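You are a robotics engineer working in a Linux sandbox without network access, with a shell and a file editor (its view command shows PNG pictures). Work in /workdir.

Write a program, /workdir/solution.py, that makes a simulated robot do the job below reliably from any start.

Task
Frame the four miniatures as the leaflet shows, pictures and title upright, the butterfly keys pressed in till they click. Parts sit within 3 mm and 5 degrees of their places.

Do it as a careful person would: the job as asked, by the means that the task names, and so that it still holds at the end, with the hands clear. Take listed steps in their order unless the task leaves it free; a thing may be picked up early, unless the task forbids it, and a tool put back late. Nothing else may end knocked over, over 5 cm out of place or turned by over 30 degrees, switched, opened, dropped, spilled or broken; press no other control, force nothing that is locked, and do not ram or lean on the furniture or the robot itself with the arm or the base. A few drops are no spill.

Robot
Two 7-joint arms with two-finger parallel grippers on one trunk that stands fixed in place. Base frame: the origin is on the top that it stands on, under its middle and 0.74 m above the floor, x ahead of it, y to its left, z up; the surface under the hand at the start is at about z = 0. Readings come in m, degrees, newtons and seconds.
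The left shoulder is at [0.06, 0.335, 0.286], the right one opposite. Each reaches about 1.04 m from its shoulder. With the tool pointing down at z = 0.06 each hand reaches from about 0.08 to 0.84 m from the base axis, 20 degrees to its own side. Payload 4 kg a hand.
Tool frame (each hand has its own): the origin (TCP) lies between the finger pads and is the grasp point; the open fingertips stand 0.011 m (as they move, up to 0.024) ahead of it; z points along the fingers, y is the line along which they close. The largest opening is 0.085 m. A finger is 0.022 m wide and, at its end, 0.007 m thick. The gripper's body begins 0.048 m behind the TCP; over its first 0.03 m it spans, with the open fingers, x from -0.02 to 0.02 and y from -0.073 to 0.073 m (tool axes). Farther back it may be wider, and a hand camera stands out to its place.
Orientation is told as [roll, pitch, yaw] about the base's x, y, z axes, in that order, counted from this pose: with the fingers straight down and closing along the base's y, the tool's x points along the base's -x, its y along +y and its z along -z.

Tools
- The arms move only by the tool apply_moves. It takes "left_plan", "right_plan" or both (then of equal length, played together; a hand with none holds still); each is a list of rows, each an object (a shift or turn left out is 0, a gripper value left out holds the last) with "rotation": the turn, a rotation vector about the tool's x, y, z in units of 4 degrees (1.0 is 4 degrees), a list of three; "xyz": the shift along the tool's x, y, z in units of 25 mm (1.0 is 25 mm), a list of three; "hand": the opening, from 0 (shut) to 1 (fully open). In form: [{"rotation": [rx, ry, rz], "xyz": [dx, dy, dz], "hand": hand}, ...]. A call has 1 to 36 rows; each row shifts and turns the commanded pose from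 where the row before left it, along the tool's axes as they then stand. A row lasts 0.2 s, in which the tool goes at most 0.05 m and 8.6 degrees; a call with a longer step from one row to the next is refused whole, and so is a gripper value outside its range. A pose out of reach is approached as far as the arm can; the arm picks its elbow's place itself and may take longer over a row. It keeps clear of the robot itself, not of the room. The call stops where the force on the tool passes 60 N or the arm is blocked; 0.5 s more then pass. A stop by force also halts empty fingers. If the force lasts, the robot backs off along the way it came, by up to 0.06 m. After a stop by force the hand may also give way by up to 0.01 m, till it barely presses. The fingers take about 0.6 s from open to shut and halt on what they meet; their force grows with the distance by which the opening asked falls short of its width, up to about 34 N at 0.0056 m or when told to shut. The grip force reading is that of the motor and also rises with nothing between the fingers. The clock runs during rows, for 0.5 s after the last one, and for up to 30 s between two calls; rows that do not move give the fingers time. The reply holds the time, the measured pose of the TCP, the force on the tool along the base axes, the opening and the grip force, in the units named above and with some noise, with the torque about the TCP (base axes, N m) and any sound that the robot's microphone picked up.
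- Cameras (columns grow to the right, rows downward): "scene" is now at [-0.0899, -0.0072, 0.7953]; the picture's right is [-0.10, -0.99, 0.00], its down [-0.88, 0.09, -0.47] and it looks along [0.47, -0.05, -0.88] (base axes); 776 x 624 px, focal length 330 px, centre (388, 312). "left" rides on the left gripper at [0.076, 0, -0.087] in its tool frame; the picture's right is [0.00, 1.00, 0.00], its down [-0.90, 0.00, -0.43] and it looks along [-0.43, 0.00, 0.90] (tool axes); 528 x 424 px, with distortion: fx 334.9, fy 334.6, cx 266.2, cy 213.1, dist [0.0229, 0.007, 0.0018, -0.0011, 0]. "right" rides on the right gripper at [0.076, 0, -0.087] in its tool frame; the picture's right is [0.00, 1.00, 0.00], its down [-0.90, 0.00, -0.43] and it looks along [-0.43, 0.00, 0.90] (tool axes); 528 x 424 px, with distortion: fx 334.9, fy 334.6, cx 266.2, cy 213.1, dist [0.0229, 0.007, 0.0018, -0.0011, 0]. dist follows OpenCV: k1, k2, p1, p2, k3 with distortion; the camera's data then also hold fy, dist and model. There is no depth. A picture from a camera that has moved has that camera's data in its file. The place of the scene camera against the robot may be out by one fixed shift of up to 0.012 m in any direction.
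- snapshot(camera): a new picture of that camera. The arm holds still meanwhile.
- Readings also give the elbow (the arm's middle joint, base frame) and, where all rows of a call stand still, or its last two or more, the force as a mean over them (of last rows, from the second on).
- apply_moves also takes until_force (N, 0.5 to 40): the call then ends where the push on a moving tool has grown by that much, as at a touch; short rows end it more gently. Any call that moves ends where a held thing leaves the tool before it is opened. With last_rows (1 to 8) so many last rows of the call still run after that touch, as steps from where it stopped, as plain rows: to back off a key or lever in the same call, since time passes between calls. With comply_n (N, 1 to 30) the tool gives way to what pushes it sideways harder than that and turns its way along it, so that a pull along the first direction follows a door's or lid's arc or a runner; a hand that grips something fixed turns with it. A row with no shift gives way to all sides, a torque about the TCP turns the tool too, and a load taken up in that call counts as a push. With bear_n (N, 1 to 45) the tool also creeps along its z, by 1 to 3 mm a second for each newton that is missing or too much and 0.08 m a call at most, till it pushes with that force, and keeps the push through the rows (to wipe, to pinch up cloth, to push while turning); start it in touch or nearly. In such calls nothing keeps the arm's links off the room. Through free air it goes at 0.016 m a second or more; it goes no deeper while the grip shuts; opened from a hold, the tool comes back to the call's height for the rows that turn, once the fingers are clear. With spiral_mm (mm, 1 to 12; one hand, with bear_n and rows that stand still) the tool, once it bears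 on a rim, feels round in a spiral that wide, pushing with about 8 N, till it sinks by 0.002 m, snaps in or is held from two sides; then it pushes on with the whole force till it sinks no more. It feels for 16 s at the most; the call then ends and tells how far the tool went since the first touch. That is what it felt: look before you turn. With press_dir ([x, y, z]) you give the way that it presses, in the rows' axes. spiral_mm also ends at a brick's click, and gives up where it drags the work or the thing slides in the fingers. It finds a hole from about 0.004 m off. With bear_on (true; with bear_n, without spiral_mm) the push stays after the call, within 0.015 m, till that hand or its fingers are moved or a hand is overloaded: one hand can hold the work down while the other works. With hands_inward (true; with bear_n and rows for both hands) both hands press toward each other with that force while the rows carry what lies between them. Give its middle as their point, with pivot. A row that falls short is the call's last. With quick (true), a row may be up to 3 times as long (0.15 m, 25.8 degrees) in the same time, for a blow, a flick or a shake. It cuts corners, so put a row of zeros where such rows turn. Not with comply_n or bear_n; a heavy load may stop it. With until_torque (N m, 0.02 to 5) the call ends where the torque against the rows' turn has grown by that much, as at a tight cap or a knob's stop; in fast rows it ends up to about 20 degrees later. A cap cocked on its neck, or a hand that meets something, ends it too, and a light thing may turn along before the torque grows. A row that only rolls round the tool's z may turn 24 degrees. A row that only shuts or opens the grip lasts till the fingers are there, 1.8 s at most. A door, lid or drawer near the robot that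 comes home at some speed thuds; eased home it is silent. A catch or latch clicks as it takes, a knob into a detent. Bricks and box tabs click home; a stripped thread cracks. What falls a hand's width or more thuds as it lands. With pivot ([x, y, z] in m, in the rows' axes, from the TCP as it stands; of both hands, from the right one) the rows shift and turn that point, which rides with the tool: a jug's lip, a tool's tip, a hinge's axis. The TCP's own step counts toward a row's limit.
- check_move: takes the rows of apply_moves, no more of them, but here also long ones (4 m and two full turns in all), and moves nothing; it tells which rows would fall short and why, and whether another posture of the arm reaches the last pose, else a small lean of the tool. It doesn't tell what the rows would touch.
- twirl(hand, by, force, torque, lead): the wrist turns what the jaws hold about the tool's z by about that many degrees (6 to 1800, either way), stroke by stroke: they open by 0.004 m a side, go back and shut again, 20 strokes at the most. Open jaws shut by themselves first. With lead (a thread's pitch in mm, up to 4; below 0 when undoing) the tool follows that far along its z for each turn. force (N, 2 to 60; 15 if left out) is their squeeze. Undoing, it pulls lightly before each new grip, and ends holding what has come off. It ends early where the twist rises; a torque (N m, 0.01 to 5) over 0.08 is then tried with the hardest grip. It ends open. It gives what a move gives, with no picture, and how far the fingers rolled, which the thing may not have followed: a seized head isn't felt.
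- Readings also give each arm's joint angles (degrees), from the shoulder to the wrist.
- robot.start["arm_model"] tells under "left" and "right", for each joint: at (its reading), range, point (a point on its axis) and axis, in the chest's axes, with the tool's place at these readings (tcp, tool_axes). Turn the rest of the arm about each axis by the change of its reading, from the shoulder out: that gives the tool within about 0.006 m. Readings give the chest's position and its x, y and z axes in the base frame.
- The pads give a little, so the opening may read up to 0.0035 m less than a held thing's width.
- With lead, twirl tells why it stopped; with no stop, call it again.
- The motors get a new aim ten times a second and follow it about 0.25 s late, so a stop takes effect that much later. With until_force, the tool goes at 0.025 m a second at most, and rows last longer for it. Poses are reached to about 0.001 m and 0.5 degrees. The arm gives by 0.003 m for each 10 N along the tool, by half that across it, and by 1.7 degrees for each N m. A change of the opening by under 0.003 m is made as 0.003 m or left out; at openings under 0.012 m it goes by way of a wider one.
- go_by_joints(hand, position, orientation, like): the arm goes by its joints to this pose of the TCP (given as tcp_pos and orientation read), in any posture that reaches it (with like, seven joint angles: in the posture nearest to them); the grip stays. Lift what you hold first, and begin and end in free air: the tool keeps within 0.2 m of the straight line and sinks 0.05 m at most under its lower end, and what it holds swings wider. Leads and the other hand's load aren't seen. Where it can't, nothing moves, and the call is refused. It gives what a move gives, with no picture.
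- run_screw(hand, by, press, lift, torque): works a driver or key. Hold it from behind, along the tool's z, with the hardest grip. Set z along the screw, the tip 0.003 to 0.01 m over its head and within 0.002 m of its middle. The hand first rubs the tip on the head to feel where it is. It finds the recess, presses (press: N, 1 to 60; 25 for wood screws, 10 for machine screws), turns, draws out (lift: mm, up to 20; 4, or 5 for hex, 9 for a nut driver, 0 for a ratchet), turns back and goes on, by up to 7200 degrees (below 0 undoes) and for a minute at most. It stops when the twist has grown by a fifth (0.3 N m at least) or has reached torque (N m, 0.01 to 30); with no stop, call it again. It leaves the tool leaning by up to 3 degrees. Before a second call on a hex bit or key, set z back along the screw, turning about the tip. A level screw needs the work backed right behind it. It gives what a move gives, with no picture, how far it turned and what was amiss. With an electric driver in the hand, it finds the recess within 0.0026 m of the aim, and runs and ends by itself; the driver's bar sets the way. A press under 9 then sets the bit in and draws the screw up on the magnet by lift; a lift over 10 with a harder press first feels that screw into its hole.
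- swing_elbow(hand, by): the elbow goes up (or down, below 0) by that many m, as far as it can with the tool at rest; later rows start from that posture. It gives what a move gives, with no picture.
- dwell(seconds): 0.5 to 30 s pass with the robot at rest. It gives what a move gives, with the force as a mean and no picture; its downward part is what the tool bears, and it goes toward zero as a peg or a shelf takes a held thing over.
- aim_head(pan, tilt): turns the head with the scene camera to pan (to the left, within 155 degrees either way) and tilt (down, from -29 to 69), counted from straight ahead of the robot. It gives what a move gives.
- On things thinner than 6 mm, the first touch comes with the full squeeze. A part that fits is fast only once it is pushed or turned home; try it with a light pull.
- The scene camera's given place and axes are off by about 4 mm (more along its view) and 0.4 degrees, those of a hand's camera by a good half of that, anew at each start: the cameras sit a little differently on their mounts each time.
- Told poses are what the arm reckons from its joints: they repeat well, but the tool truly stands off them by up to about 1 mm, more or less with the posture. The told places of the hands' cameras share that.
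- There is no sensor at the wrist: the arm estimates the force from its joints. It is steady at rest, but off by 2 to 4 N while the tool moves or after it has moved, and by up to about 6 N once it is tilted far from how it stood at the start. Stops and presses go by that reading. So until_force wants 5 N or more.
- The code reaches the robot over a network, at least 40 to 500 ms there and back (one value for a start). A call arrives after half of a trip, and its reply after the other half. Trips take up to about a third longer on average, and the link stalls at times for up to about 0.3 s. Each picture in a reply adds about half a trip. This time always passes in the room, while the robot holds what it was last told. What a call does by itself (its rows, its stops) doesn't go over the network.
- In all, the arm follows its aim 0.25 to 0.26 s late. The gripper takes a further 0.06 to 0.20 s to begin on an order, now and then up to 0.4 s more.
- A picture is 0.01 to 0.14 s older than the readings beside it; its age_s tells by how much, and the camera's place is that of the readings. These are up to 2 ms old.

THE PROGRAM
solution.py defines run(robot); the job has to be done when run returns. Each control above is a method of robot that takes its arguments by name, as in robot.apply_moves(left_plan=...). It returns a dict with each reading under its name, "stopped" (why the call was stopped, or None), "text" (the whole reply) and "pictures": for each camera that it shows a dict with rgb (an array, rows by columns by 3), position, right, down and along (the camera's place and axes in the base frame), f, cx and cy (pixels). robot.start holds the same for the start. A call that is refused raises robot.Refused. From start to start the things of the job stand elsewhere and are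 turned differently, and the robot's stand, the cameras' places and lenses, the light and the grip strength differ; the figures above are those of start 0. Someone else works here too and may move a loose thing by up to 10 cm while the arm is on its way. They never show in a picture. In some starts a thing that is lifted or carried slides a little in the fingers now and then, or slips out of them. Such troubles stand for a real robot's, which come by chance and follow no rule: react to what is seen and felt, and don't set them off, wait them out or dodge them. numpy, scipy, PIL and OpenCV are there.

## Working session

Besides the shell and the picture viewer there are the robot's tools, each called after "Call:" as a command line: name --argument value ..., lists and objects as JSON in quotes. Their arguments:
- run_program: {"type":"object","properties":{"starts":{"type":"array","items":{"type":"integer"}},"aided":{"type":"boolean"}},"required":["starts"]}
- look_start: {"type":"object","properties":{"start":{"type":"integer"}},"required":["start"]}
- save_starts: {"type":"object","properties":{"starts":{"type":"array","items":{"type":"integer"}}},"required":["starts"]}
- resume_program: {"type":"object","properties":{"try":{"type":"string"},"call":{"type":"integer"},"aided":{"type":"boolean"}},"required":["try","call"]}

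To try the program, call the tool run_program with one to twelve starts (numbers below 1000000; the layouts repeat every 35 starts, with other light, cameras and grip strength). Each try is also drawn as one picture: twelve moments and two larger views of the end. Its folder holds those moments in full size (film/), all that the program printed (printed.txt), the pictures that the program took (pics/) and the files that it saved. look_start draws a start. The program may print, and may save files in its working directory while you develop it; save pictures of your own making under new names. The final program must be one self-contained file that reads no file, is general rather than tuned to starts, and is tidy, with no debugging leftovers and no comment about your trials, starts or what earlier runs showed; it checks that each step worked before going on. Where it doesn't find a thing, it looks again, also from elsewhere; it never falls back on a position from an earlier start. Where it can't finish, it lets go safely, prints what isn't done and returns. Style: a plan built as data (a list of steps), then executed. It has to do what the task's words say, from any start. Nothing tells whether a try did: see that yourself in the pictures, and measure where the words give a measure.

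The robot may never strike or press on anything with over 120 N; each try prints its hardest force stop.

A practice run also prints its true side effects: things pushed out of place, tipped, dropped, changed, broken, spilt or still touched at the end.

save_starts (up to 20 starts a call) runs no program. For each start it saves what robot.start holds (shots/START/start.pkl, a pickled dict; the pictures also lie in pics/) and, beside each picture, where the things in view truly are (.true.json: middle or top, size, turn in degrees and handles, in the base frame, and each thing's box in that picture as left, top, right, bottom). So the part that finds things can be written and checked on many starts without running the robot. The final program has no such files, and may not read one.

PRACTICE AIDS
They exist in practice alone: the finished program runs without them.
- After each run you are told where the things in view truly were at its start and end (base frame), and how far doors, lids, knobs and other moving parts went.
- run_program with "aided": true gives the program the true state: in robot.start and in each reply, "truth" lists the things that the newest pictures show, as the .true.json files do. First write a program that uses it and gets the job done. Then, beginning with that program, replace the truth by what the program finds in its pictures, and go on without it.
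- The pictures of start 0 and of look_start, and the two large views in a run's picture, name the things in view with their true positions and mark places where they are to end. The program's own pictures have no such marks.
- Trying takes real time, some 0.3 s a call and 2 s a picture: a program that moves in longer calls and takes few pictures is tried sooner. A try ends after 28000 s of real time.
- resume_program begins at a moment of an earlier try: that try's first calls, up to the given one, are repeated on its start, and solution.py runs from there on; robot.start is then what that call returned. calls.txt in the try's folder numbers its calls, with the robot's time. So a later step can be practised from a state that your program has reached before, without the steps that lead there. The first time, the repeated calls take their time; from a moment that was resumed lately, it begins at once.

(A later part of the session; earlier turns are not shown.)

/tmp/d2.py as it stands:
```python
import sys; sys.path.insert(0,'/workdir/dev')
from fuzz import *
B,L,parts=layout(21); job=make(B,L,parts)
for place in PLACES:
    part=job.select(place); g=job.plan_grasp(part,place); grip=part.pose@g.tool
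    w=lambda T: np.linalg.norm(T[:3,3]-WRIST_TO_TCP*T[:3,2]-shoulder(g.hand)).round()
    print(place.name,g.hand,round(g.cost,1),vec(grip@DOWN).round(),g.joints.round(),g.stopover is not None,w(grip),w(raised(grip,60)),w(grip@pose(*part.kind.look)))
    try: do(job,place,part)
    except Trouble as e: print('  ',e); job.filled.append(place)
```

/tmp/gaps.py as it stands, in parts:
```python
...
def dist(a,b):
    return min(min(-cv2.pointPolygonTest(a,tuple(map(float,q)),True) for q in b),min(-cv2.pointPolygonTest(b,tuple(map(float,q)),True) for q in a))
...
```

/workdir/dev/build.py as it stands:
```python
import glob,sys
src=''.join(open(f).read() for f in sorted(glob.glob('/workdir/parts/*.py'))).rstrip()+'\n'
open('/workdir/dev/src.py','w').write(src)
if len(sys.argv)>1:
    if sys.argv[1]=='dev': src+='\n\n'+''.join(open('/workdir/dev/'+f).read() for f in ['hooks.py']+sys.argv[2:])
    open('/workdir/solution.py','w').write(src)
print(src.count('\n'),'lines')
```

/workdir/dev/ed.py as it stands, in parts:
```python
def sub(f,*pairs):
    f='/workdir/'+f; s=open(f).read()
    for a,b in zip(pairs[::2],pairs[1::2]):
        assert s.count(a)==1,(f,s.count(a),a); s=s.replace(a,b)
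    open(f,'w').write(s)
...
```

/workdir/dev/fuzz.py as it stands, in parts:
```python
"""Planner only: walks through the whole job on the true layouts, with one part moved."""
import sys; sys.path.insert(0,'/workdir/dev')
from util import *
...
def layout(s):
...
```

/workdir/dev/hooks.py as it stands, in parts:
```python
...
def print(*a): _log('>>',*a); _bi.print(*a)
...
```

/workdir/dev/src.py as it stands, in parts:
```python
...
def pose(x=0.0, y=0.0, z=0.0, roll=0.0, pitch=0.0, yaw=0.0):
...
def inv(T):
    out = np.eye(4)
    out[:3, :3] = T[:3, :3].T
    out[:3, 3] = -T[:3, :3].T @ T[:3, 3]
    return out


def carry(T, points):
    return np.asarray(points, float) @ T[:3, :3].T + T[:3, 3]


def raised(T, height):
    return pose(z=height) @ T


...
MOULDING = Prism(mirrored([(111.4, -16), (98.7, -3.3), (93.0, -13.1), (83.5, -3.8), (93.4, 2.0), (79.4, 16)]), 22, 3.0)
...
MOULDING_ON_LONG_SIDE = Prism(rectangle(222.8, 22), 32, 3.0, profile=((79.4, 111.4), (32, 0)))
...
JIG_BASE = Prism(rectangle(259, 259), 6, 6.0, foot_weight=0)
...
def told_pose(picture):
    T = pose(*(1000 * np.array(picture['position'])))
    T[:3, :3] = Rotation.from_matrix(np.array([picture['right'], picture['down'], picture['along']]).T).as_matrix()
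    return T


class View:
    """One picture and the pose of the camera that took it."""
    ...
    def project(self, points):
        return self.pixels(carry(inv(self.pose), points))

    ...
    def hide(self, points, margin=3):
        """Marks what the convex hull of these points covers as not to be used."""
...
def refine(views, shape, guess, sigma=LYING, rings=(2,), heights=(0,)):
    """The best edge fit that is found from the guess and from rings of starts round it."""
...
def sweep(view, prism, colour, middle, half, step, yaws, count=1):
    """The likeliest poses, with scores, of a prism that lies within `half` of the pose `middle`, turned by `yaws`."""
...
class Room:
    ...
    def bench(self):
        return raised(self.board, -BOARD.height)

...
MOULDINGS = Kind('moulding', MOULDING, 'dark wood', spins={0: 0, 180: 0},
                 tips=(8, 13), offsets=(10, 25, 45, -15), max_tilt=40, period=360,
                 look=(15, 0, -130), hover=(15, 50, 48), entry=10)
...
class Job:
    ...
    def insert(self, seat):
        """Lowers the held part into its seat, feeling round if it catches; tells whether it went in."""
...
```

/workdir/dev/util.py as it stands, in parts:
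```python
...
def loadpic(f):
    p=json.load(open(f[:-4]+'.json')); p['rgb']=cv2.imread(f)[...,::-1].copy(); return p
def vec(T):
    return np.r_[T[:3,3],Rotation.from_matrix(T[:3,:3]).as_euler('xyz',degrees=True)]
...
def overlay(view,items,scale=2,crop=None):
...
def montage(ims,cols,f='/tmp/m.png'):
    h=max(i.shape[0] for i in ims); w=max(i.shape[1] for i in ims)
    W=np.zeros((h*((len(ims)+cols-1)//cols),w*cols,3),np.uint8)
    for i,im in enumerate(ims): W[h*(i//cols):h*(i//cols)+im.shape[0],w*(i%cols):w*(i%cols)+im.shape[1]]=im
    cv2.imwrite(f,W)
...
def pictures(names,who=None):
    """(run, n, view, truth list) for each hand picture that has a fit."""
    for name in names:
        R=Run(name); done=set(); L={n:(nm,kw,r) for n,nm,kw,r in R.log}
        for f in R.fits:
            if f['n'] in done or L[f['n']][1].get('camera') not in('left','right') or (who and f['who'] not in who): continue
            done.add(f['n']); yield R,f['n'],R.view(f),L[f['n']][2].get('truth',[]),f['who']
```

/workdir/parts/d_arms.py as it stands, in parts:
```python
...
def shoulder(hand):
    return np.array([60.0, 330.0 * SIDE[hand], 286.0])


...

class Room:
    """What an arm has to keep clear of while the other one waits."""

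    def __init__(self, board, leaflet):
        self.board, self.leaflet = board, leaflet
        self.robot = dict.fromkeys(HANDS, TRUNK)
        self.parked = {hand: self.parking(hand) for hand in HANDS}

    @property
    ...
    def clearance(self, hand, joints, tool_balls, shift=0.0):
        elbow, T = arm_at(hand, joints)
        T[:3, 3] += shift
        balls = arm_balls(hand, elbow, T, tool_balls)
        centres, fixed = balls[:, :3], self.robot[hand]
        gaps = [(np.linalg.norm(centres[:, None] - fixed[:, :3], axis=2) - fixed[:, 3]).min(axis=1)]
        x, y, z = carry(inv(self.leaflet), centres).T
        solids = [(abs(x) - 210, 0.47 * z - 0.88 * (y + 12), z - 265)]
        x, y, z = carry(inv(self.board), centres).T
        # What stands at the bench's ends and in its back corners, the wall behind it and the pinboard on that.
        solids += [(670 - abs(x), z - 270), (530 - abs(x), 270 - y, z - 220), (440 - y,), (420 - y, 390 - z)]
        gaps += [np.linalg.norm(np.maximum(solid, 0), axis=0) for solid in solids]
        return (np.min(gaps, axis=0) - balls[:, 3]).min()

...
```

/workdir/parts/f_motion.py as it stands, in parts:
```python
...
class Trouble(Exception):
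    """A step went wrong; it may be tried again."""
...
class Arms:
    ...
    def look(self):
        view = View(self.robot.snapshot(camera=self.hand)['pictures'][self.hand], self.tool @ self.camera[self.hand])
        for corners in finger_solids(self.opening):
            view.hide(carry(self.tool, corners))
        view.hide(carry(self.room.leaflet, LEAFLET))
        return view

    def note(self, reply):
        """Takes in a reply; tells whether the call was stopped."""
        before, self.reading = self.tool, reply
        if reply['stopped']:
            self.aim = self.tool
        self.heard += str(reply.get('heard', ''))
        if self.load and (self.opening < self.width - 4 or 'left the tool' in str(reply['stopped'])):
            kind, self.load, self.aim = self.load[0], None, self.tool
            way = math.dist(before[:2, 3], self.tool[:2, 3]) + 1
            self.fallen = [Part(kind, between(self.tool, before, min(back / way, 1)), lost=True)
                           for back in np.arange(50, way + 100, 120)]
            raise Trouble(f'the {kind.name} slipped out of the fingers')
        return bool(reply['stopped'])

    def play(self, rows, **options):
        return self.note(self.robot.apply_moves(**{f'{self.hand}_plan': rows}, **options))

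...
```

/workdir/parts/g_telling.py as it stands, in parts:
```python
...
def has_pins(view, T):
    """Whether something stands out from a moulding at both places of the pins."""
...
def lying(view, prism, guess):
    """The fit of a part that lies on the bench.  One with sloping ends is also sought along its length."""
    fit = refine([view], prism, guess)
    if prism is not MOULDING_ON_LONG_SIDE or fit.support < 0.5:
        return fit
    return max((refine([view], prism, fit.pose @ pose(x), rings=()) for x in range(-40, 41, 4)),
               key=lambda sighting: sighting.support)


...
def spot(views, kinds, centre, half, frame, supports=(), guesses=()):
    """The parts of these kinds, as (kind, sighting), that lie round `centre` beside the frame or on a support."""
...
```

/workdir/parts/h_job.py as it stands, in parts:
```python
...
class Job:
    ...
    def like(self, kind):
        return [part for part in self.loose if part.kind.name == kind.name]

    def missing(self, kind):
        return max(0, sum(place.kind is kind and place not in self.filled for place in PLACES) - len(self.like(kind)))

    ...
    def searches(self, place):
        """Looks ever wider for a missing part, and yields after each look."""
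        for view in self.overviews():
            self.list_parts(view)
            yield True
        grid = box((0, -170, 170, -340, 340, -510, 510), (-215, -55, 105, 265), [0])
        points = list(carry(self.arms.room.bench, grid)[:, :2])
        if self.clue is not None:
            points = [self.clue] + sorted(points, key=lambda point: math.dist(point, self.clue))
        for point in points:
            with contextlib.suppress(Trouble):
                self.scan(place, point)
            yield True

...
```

View /tmp/m.png

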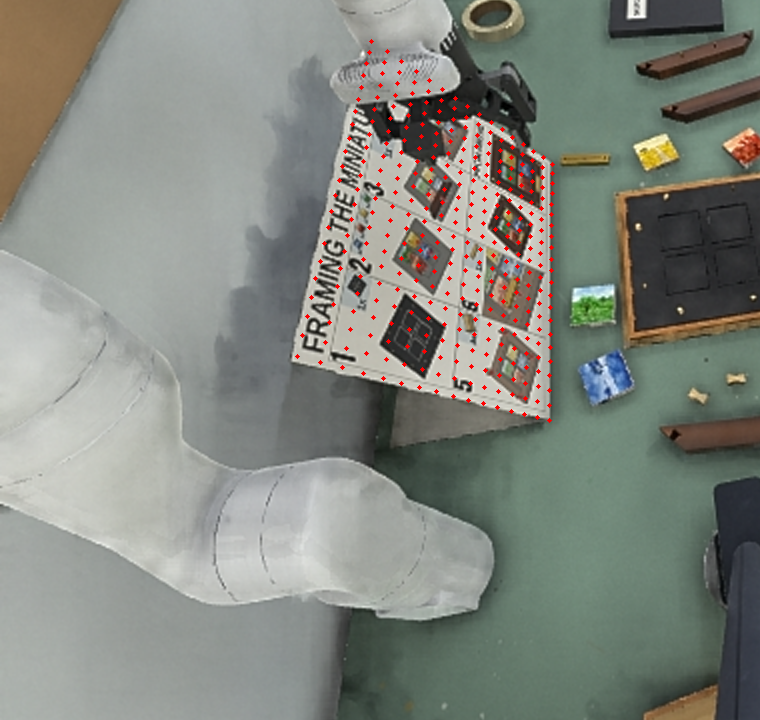

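View /workdir/runs/025_start21/film.png

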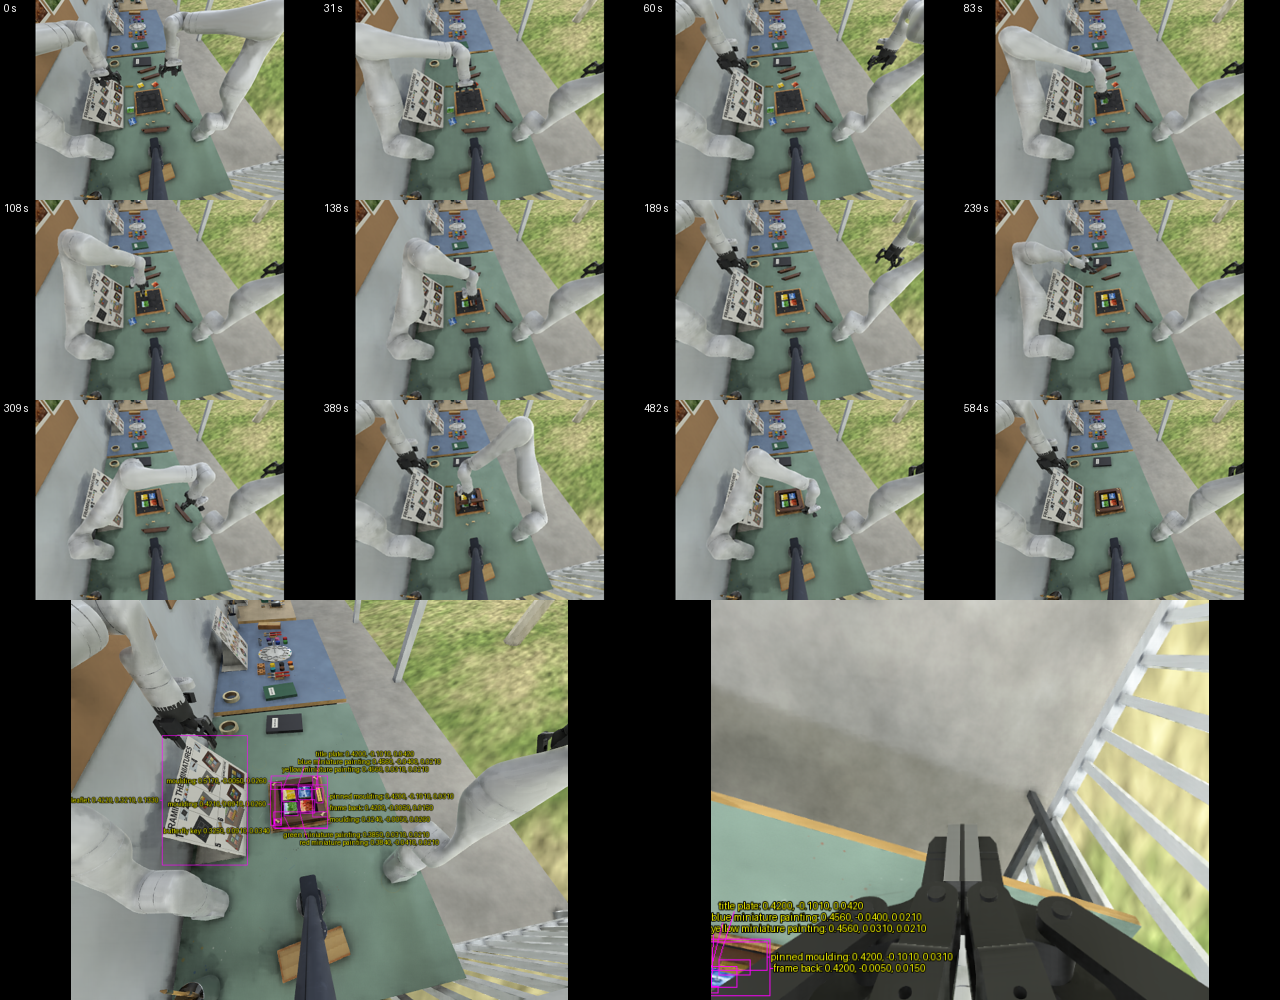

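```bash
cd /workdir && cat > /tmp/e8.py <<'EOF'
import sys; sys.path.insert(0,'/workdir/dev')
from ed import *
sub('parts/d_arms.py','''        x, y, z = carry(inv(self.leaflet), centres).T
        solids = [(abs(x) - 210, 0.47 * z - 0.88 * (y + 12), z - 265)]
        x, y, z = carry(inv(self.board), centres).T
''','''        # Towards the shoulder the upper arm bulges, and there it is low enough to meet the leaflet.
        bulge = np.interp(np.linalg.norm(centres - shoulder(hand), axis=1), (140, 280), (42, 0))
        x, y, z = carry(inv(self.leaflet), centres).T
        gaps.append(outside(abs(x) - 210, 0.47 * z - 0.88 * (y + 12), z - 265) - bulge)
        x, y, z = carry(inv(self.board), centres).T
''','''        solids += [(670 - abs(x), z - 270), (530 - abs(x), 270 - y, z - 220), (440 - y,), (420 - y, 390 - z)]
        gaps += [np.linalg.norm(np.maximum(solid, 0), axis=0) for solid in solids]
''','''        gaps += [outside(670 - abs(x), z - 270), outside(530 - abs(x), 270 - y, z - 220),
                 outside(440 - y), outside(420 - y, 390 - z)]
''','''class Room:''','''def outside(*beyond):
    """The distance from a solid, given how far beyond each of its faces a point lies."""
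    return np.linalg.norm(np.maximum(beyond, 0), axis=0)


class Room:''')
EOF
python3 /tmp/e8.py; python3 dev/build.py; python3 /tmp/d2.py; cat > /tmp/ov.py <<'EOF'
import sys; sys.path.insert(0,'/workdir/dev')
from fuzz import *
B,L,parts=layout(21); ims=[]
for s in (21,56,91):
    f=sorted(glob.glob(f'/workdir/runs/025_start{s}/pics/*scene.png'))[2]; v=View(loadpic(f),told_pose(loadpic(f)))
    v.hide(carry(raised(B,-15),JIG_BASE.corners),1)
    r=sweep(v,MOULDING,'dark wood',raised(B,-15)@pose(y=25),(500,340),3,range(0,360,4),7)
    print(s,[(round(sc,2),vec(T)[[0,1,5]].round().tolist()) for sc,T in r])
    ims.append(overlay(v,[(MOULDING,T,(0,0,255)) for sc,T in r[:4]],3,(v.project(np.array([[760,-40,0.]]))[0],70)))
montage(ims,3)
EOF
python3 /tmp/ov.py
```

```text
1746 lines
green miniature left 8.1 [358. 162.  25.   0.  -0.  86.] [ -4.  27. -45. 122.  28.  42.  35.] False 345.0 359.0 371.0
yellow miniature left 6.2 [ 616.   55.   25.    0.   -0. -162.] [ 16.  53. -25.  61.  21.  70. -56.] False 622.0 630.0 637.0
red miniature left 6.2 [ 601.  -90.   25.    0.   -0. -150.] [ 32.  64. -22.  36.  20.  82. -75.] False 687.0 693.0 700.0
blue miniature right 8.1 [251. 149.  25.  -0.  -0. -73.] [ 51.  42. -30.  88.  23.  57.  20.] False 518.0 527.0 535.0
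pinned moulding left 31.9 [807.  19.  33.  -0.  40. 104.] [ 11.  66.  22.  41. -62.  73.  92.] True 708.0 710.0 689.0
right moulding left 7.3 [ 243. -270.   31.    0.    0.   23.] [ 65.  52. -25.  54.  20.  77.  72.] False 630.0 638.0 655.0
top moulding left 7.3 [146. -33.  31.   0.  -0.  86.] [ 45.  26. -44. 110.  23.  52.  -7.] False 377.0 390.0 429.0
left moulding right 9.1 [714. -83.  31.   0.  -0. 104.] [  16.   66.  -21.   22.   19.   93. -100.] False 702.0 709.0 722.0
top right key right 5.5 [205.  36.  30.  -0.  -0. -36.] [ 42.  32. -38. 113.  28.  44.  49.] False 397.0 410.0 416.0
top left key right 5.7 [219. -15.  30.  -0.  -0.  -6.] [ 32.  29. -42. 120.  29.  41.  81.] False 357.0 371.0 377.0
bottom left key left 7.6 [ 272. -152.   30.    0.   -0.   14.] [ 50.  43. -29.  86.  23.  57.  81.] False 529.0 539.0 543.0
bottom right key left 5.8 [ 401. -164.   30.    0.   -0.  152.] [ 43.  51. -25.  67.  21.  66. -41.] False 603.0 611.0 615.0
title plate left 6.7 [625. 167.  26.   0.  -0.  82.] [  3.  50. -26.  71.  22.  64.  67.] False 590.0 598.0 602.0
21 [(1.37, [255.0, -262.0, 24.0]), (1.25, [714.0, -73.0, 104.0]), (1.25, [147.0, -22.0, 88.0]), (1.16, [825.0, -37.0, 104.0]), (0.72, [600.0, 278.0, -156.0]), (0.67, [390.0, 251.0, 168.0]), (0.59, [480.0, 272.0, -168.0])]
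56 [(1.36, [708.0, -91.0, 104.0]), (1.32, [255.0, -277.0, 24.0]), (1.31, [150.0, -37.0, 84.0]), (1.17, [813.0, -55.0, 104.0]), (0.7, [612.0, 248.0, -152.0]), (0.65, [393.0, 233.0, 168.0]), (0.63, [528.0, 266.0, 20.0])]
91 [(1.33, [141.0, -13.0, 84.0]), (1.31, [240.0, -259.0, 24.0]), (1.27, [699.0, -70.0, 104.0]), (1.18, [810.0, -37.0, 104.0]), (0.67, [552.0, 251.0, -176.0]), (0.66, [348.0, 266.0, -16.0]), (0.66, [594.0, 293.0, -176.0])]
```

View /tmp/m.png

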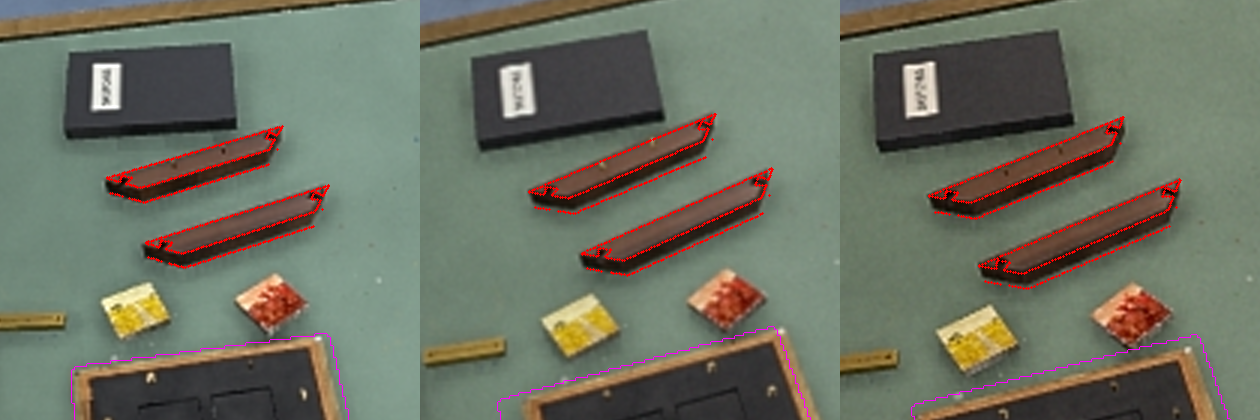

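```bash
cd /workdir && for s in 56 91; do awk '/^8[0-9] /{p=1} /^9[3-9] /{if(p&&n++>6)exit} p' runs/025_start$s/log.txt | cut -c1-190 | head -48; echo; done
```

```text
80 go_by r  t 181.9 [153.5, 3.5, 161.2] [0.0, -0.1, -94.1] F [0.6, -0.4, -0.5] w 84.7 0.0 [38, 24, -48, 116, 24, 50, -13]  
81 snapshot right
     fit inspect KEY [204.94, 35.82, -0.0, 0.0, 0.0, 53.56] d [-2.54, 3.31, -0.0, 0.0, -0.0, -0.03] sup 0.93 seen 1.00
     fit inspect KEY [218.83, -14.58, 0.0, 0.0, 0.0, 83.41] d [-0.8, 4.08, -0.0, 0.0, -0.0, 1.16] sup 0.96 seen 1.00
     fit lying MOULDING [147.5, -21.74, 0.0, 0.0, 0.0, 85.51] d [-0.66, 4.34, -0.0, 0.0, 0.0, -0.26] sup 0.75 seen 1.00
     fit lying MOULDING [147.5, -21.82, -0.0, 0.0, 0.0, 85.53] d [1.83, -0.03, -0.0, 0.0, 0.0, -1.47] sup 0.75 seen 1.00
     fit lying MOULDING [277.18, 1.3, 0.0, 0.0, 0.0, 89.81] d [2.44, 0.74, 0.0, 0.0, 0.0, -0.19] sup 0.46 seen 0.80
82 go_by r  t 187.1 [445.4, -337.7, 274.2] [4.2, -2.9, -174.7] F [0.2, 0.3, -0.6] w 84.7 0.0 [1, 14, -1, 96, 5, 72, 2]  
83 go_by r  t 191.1 [192.6, -696.7, 370.1] [0.0, -0.2, 110.1] F [-1.5, -0.6, -1.2] w 84.7 0.0 [-68, 10, 3, 83, -1, 87, 1]  
84 go_by l  t 197.1 [278.4, -252.5, 160.7] [0.0, 0.3, -157.6] F [0.1, 1.1, 1.8] w 84.7 0.0 [60, 52, -23, 56, 19, 75, -102]  
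85 snapshot left
     fit lying MOULDING [251.6, -265.63, 0.0, -0.0, 0.0, 22.53] d [-5.03, -1.6, -0.0, -0.0, -0.0, -0.08] sup 0.87 seen 1.00
     fit lying MOULDING [251.59, -265.63, -0.0, -0.0, -0.0, 22.53] d [0.87, 0.81, -0.0, -0.0, -0.0, -1.47] sup 0.87 seen 1.00
86 go_by l  t 204.7 [444.6, 262.5, 370.0] [-0.1, 0.0, 170.1] F [1.3, -0.3, 0.3] w 84.7 0.0 [7, 11, -3, 83, 1, 86, 0]  
87 go_by r  t 206.8 [402.1, -683.5, 325.5] [2.9, -1.6, 157.2] F [-0.5, -1.2, -0.3] w 84.7 0.1 [-44, 26, 0, 70, 3, 85, 21]  
88 go_by r  t 210.6 [705.5, -48.0, 161.1] [0.1, 0.0, -75.7] F [0.1, -0.9, -0.4] w 84.7 0.1 [22, 69, -16, 16, 16, 96, 78]  
89 snapshot right
     fit inspect MOULDING [821.35, -38.94, -0.01, 0.0, 0.0, 104.21] d [0.19, -3.51, -0.0, 0.0, 0.0, -0.15] sup 0.91 seen 0.74
     fit lying MOULDING [711.82, -72.19, -0.0, 0.0, 0.0, 104.23] d [0.38, 0.2, 0.0, -0.0, 0.0, -0.26] sup 0.73 seen 1.00
     fit lying MOULDING [711.82, -72.19, 0.0, -0.0, 0.0, 104.23] d [2.55, -0.39, 0.0, -0.0, 0.0, -0.77] sup 0.73 seen 1.00
     fit lying MOULDING [817.53, -23.83, -0.0, 0.0, 0.0, 104.2] d [1.46, -0.01, -0.0, 0.0, 0.0, -0.8] sup 0.81 seen 0.76
90 go_by r  t 216.0 [402.1, -684.8, 377.7] [1.9, -0.9, 156.4] F [-1.4, -1.0, -1.8] w 84.7 0.0 [-44, 25, 2, 61, 1, 94, 22]  
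91 go_by r  t 218.0 [193.2, -696.7, 369.9] [0.0, 0.0, 109.9] F [0.0, -0.4, 0.7] w 84.7 0.1 [-68, 10, 3, 83, 0, 86, 1]  
92 snapshot scene
93 go_by r  t 219.3 [193.4, -696.7, 369.8] [0.1, -0.1, 110.0] F [-0.1, -0.4, 0.6] w 84.7 0.1 [-68, 10, 3, 83, 0, 86, 1]  
94 snapshot right
95 go_by r  t 220.4 [193.4, -696.7, 369.8] [0.0, 0.0, 110.0] F [-0.1, -0.5, 0.6] w 84.7 0.1 [-68, 10, 3, 83, 0, 86, 1]  
96 go_by l  t 221.3 [444.6, 262.2, 369.9] [-0.1, -0.1, 170.1] F [1.2, -0.2, 0.4] w 84.7 0.1 [7, 11, -3, 83, 1, 86, -1]  
97 snapshot left
98 go_by l  t 224.0 [416.6, -182.2, 173.5] [-0.1, 10.0, 135.1] F [2.2, 0.4, 2.2] w 84.7 0.1 [43, 45, -26, 70, 24, 60, -26]  
99 snapshot left
100 apply l  t 225.3 [382.3, -217.2, 173.7] [-0.2, 10.0, 135.2] F [1.1, 0.4, 1.2] w 84.7 0.1 [49, 46, -25, 67, 24, 62, -30]  
101 snapshot left
     fit sits group [421.24, -4.67, 14.76, 0.02, -0.01, -0.27] d [0.97, 0.33, -0.24, 0.02, -0.01, -0.12] sup 0.94 seen 0.25
     fit sits MOULDING [422.49, -101.01, 15.23, 0.03, -0.01, -0.15] d [1.72, -0.33, 0.01, 0.0, -0.01, 0.12] sup 0.27 seen 0.94
     fit lying MOULDING [314.25, -239.25, 0.0, -0.0, -0.0, -157.64] d [6.43, -1.13, 0.0, -0.0, -0.0, 1.36] sup 0.33 seen 0.99
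     fit resting MOULDING [320.95, -240.06, 6.43, 5.98, -0.26, -157.61] d [0.47, 2.02, 6.43, 5.98, -0.26, 1.39] sup 0.37 seen 0.99
     fit resting MOULDING [314.52, -238.6, -3.21, 0.89, -2.45, -157.0] d [5.34, -4.79, -9.21, -5.09, -2.12, 0.84] sup 0.37 seen 0.94
     fit resting MOULDING [429.61, -122.05, 4.57, 7.85, -0.07, -0.21] d [3.16, 1.16, 4.57, 7.85, -0.07, -0.21] sup 0.51 seen 1.00
     fit resting MOULDING [428.76, -115.08, -11.28, 11.27, -0.55, -0.38] d [-0.9, 4.73, -16.65, 3.42, -0.5, -0.1] sup 0.50 seen 0.99
     fit resting MOULDING [316.51, -243.29, 11.93, 5.99, 5.64, -159.0] d [4.96, 1.35, -0.07, 5.99, 5.64, -0.0] sup 0.37 seen 0.99
     fit resting MOULDING [307.17, -241.76, -2.48, 0.88, -1.45, -157.18] d [9.54, -6.16, -12.97, -5.33, -6.86, 2.57] sup 0.39 seen 0.94
     fit resting MOULDING [413.13, -126.9, 11.25, 2.3, -1.87, -0.83] d [0.18, 5.31, -0.75, 2.3, -1.87, -0.83] sup 0.44 seen 1.00
     fit resting MOULDING [411.04, -115.69, -10.06, 10.92, -0.09, -0.19] d [-2.94, 10.32, -21.66, 8.64, 1.8, 0.57] sup 0.48 seen 0.99
     fit resting MOULDING [300.92, -252.95, 18.95, 11.32, 6.11, -159.11] d [25.08, 3.97, -7.05, 11.32, 6.11, -0.11] sup 0.45 seen 0.88
     fit resting MOULDING [285.65, -250.91, -1.59, 0.9, -1.78, -157.11] d [15.65, -10.93, -17.17, -10.72, -7.33, 3.53] sup 0.50 seen 0.82
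     fit resting MOULDING_ON_SHORT_SIDE [426.63, -156.28, -2.02, -42.93, 0.49, -0.02] d [2.45, -19.12, -2.02, -42.93, 0.49, -0.02] sup 0.83 seen 1.00
     fit resting MOULDING_ON_SHORT_SIDE [423.84, -155.79, -3.19, -42.75, -0.57, -0.4] d [-2.78, 1.17, -0.54, 0.18, -0.51, -1.0] sup 0.65 seen 1.00

80 go_by r  t 197.1 [456.7, -42.5, 95.1] [0.1, -0.1, 90.0] F [-0.7, 1.4, 0.4] w 56.0 35.1 [36, 38, 1, 95, -1, 47, -125]  
81 snapshot right
     fit held blue miniature [456.84, -42.44, 70.6, -0.1, 0.09, 0.1] d [0.19, -0.12, 0.09, -0.3, -0.01, 0.1] sup 0.92 seen 0.73
     fit measure group [456.39, -42.08, 15.59, -0.03, 0.03, 0.18] d [-0.32, -0.26, 0.59, -0.03, 0.03, 0.29] sup 0.91 seen 0.55
82 apply r  t 199.7 [456.6, -42.0, 63.0] [0.1, -0.1, 90.0] F [-0.4, 0.0, 0.2] w 56.0 35.2 [37, 41, 2, 96, -2, 43, -124]  
83 apply r {'until_force': 8.0} t 202.9 [456.5, -41.7, 39.7] [0.2, -0.1, 90.0] F [0.8, -1.0, 0.1] w 56.0 35.5 [37, 44, 2, 97, -2, 40, -124] stopped in row 11 (right hand): touch 
84 apply r  t 204.3 [456.4, -41.7, 39.6] [0.1, -0.1, 90.0] F [0.8, -1.2, -0.4] w 60.8 0.1 [37, 44, 2, 97, -2, 40, -124]  
85 apply r  t 205.7 [456.4, -42.0, 74.8] [0.1, -0.1, 90.0] F [-0.3, -0.7, -1.9] w 60.8 0.0 [37, 40, 2, 96, -2, 44, -124]  
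86 apply r  t 207.1 [456.7, -41.7, 135.0] [0.1, -0.1, 90.0] F [-0.6, -2.1, 0.3] w 84.8 0.1 [38, 34, 3, 92, -2, 53, -124]  
87 snapshot right
     fit sits group [420.34, -5.89, 15.48, -0.02, 0.0, 0.09] d [-0.45, -0.14, 0.48, -0.02, 0.0, 0.21] sup 0.95 seen 0.88
     fit sits MINIATURE [456.04, -42.12, 15.96, -0.14, 0.0, 0.25] d [-0.35, -0.29, -0.03, -0.12, -0.0, 0.15] sup 0.87 seen 1.00
88 go_by r  t 212.9 [718.9, -98.3, 161.4] [-0.2, -0.1, 104.5] F [0.6, -0.3, -1.7] w 84.8 0.0 [16, 67, -19, 22, 18, 93, -99]  
89 snapshot right
     fit inspect MOULDING [821.59, -39.88, 0.0, 0.0, -0.0, 104.34] d [2.61, -2.45, -0.0, 0.0, -0.0, 0.93] sup 0.91 seen 0.72
     fit lying MOULDING [712.8, -74.23, 0.0, -0.0, -0.0, 104.5] d [-0.52, -0.3, -0.0, -0.0, -0.0, -0.22] sup 0.87 seen 1.00
     fit lying MOULDING [712.79, -74.22, -0.0, -0.0, -0.0, 104.49] d [1.66, -0.88, -0.0, -0.0, -0.0, -0.51] sup 0.87 seen 1.00
     fit lying MOULDING [825.54, -55.21, -0.0, 0.0, -0.0, 104.36] d [3.16, 0.84, -0.0, 0.0, -0.0, -0.64] sup 0.76 seen 0.77
90 go_by r  t 220.4 [392.2, -687.8, 326.5] [2.3, 0.9, 111.3] F [-2.6, -1.1, -0.4] w 84.8 0.0 [-46, 25, 0, 71, 3, 84, -23]  
91 go_by r  t 222.7 [192.9, -696.1, 370.0] [-0.2, 0.0, 110.0] F [-0.5, -1.4, 0.6] w 84.8 0.0 [-68, 10, 3, 83, -1, 86, 1]  
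92 go_by l  t 228.9 [273.1, -255.1, 160.7] [0.0, 0.1, -158.0] F [2.0, 0.5, -1.1] w 84.8 0.1 [61, 52, -23, 56, 18, 75, -102]  
93 snapshot left
     fit lying MOULDING [250.18, -266.91, -0.0, -0.0, -0.0, 22.75] d [-0.81, -2.4, -0.0, -0.0, -0.0, 0.49] sup 0.81 seen 1.00
     fit lying MOULDING [250.19, -266.91, -0.0, -0.0, -0.0, 22.75] d [0.04, -0.31, -0.0, -0.0, -0.0, -1.25] sup 0.81 seen 1.00
94 go_by l  t 236.8 [146.2, -46.9, 161.0] [-0.1, 0.0, 85.1] F [0.9, -0.7, -1.0] w 84.8 0.1 [46, 28, -43, 109, 24, 52, -6]  
95 snapshot left
     fit inspect KEY [217.88, -15.46, 0.0, -0.0, -0.0, 83.7] d [-0.86, 2.06, 0.0, 0.0, -0.0, 0.17] sup 0.95 seen 1.00
     fit inspect KEY [203.67, 34.94, -0.0, -0.0, -0.0, 53.45] d [-2.36, 1.98, -0.0, 0.0, 0.0, -1.49] sup 0.93 seen 1.00
     fit lying MOULDING [146.2, -23.72, -0.0, -0.0, 0.0, 85.88] d [-2.11, 1.96, -0.0, 0.0, 0.0, 0.59] sup 0.79 seen 1.00
     fit lying MOULDING [146.2, -23.72, -0.0, 0.0, 0.0, 85.88] d [0.31, -0.1, -0.0, 0.0, 0.0, -1.12] sup 0.80 seen 1.00
96 go_by l  t 241.2 [444.6, 262.3, 369.9] [0.0, 0.1, 170.0] F [-0.4, -0.7, 1.4] w 84.8 0.0 [9, 10, -1, 83, 0, 86, 0]  
97 snapshot scene
98 go_by r  t 242.8 [193.0, -696.1, 369.7] [-0.1, 0.0, 110.0] F [-0.5, -1.4, 0.5] w 84.8 0.0 [-68, 10, 3, 83, -1, 86, 1]  
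99 snapshot right
100 go_by r  t 244.2 [193.0, -696.1, 369.7] [-0.1, 0.0, 110.0] F [-0.5, -1.3, 0.5] w 84.8 0.1 [-68, 10, 3, 83, -1, 86, 1]  
101 go_by l  t 245.2 [444.5, 262.2, 370.0] [-0.1, 0.1, 169.9] F [0.6, 0.3, 0.6] w 84.8 0.0 [9, 10, -1, 83, 0, 86, 0]  
102 snapshot left
103 go_by l  t 248.4 [416.9, -182.9, 173.9] [-0.2, 10.0, 134.9] F [0.9, -1.1, 0.3] w 84.8 0.0 [43, 45, -26, 70, 24, 61, -26]  
104 snapshot left
105 apply l  t 250.0 [382.4, -218.0, 173.4] [-0.2, 10.0, 134.9] F [2.2, -0.4, 0.9] w 84.8 0.0 [49, 46, -25, 66, 24, 62, -30]  
106 snapshot left
     fit sits group [419.46, -6.01, 15.2, -0.02, 0.01, 0.02] d [-0.52, -0.13, 0.2, -0.02, 0.01, -0.03] sup 0.95 seen 0.29
     fit sits MOULDING [420.21, -102.51, 15.8, -0.03, 0.01, 0.07] d [0.72, -0.5, 0.07, -0.01, -0.0, 0.05] sup 0.29 seen 0.93
     fit lying MOULDING [320.49, -238.08, -0.0, 0.0, 0.0, -157.22] d [2.4, -1.78, -0.0, 0.0, 0.0, 1.78] sup 0.27 seen 0.94
     fit resting MOULDING [330.0, -235.39, 9.92, -3.11, -0.68, -157.06] d [-7.43, -0.89, 9.92, -3.11, -0.68, 1.94] sup 0.32 seen 0.95
     fit resting MOULDING [317.95, -239.51, 0.58, 2.29, 3.98, -157.8] d [12.58, -0.39, -9.53, 5.4, 4.69, -0.49] sup 0.29 seen 0.87
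     fit resting MOULDING [417.75, -120.73, -6.52, 5.66, 10.22, 3.44] d [2.09, 3.35, -6.52, 5.66, 10.22, 3.44] sup 0.53 seen 1.00
     fit resting MOULDING [412.58, -118.11, -10.19, 8.5, -0.04, 0.05] d [-4.27, 2.47, -4.77, 3.37, -10.53, -2.42] sup 0.51 seen 0.98
```

```bash
cd /workdir && cat > /tmp/e9.py <<'EOF'
import sys; sys.path.insert(0,'/workdir/dev')
from ed import *
sub('parts/g_telling.py','''    """The fit of a part that lies on the bench.  One with sloping ends is also sought along its length."""
    fit = refine([view], prism, guess)
    if prism is not MOULDING_ON_LONG_SIDE or fit.support < 0.5:
        return fit
    return max((refine([view], prism, fit.pose @ pose(x), rings=()) for x in range(-40, 41, 4)),
               key=lambda sighting: sighting.support)
''','''    """The fit of a part that lies on the bench.  One with mitred ends is also sought along its length."""
    fit = refine([view], prism, guess)
    reach = {MOULDING: 20, MOULDING_ON_LONG_SIDE: 40}.get(prism)
    if not reach or fit.support < 0.5:
        return fit
    return max((refine([view], prism, fit.pose @ pose(x), rings=()) for x in range(-reach, reach + 1, 4)),
               key=lambda sighting: sighting.support)
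''')
sub('parts/h_job.py','''        """Looks ever wider for a missing part, and yields after each look."""
''','''        """Looks ever wider for a missing part, and yields after each look."""
        if not self.missing(place.kind):
            # All are known but none suits, so their pins need another look.
            for part in self.like(place.kind):
                part.pinned = None
            yield True
''')
sub('parts/f_motion.py','''            raise Trouble(f'the {kind.name} slipped out of the fingers')
''','''            raise Trouble(f'the {kind.name} slipped out of the fingers')
        if 'leant on' in reply['text']:
            self.aim = self.tool
            raise Trouble('the arm touched something')
''')
EOF
python3 /tmp/e9.py; python3 dev/build.py; cat > /tmp/al.py <<'EOF'
import sys; sys.path.insert(0,'/workdir/dev')
from util import *
# side glimpses of mouldings: how far off is what spot() reports?
bad=0;n=0;t0=time.time()
for name in ['025_start21','025_start56','025_start91','025_start20','025_start26','025_start31','025_start13','025_start16']:
    for R,k,v,tr,who in pictures([name]):
        fs=[f for f in R.fits if f['n']==k and f['who']=='lying' and f['shape']=='MOULDING']
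        if not fs or len(fs)>6: continue
        T=[t for t in tr if 'mould' in t['name']]
        for kind,s in spot([v],[MOULDINGS],fs[0]['guess'][:2,3],125,[],guesses=[fs[0]['guess']]):
            if not T: continue
            t=min(T,key=lambda t:math.dist(np.array(t['centre'][:2])*1000,s.pose[:2,3])); d=math.dist(np.array(t['centre'][:2])*1000,s.pose[:2,3]); n+=1
            pin=has_pins(v,s.pose)
            if d>3 or (s.seen>.75 and pin!=('pinned' in t['name'])): print(name,k,vec(s.pose).round(),'d %.1f sup %.2f seen %.2f'%(d,s.support,s.seen),pin,t['name'])
print(n,time.time()-t0)
EOF
python3 /tmp/al.py
```

```text
1755 lines
110 88.72423815727234
```

```bash
cd /workdir && python3 dev/build.py dev; python3 dev/smoke.py | grep -v " top$" | head -3; awk 'length>120{print FILENAME": "FNR}' parts/*.py
```

```text
1811 lines
167 {'lying', 'right_face', 'resting', 'held_pose'}
     fit held moulding [298.33, -58.6, 61.39, 0.19, -0.16, -90.01] d [2.68, -0.07, -1.59, -0.01, -0.06, -0.11] sup 0.78 seen 0.58
butterfly key 13 left cost 8 [ 170. -110.    0.    0.    0.   90.] 0.4s
```

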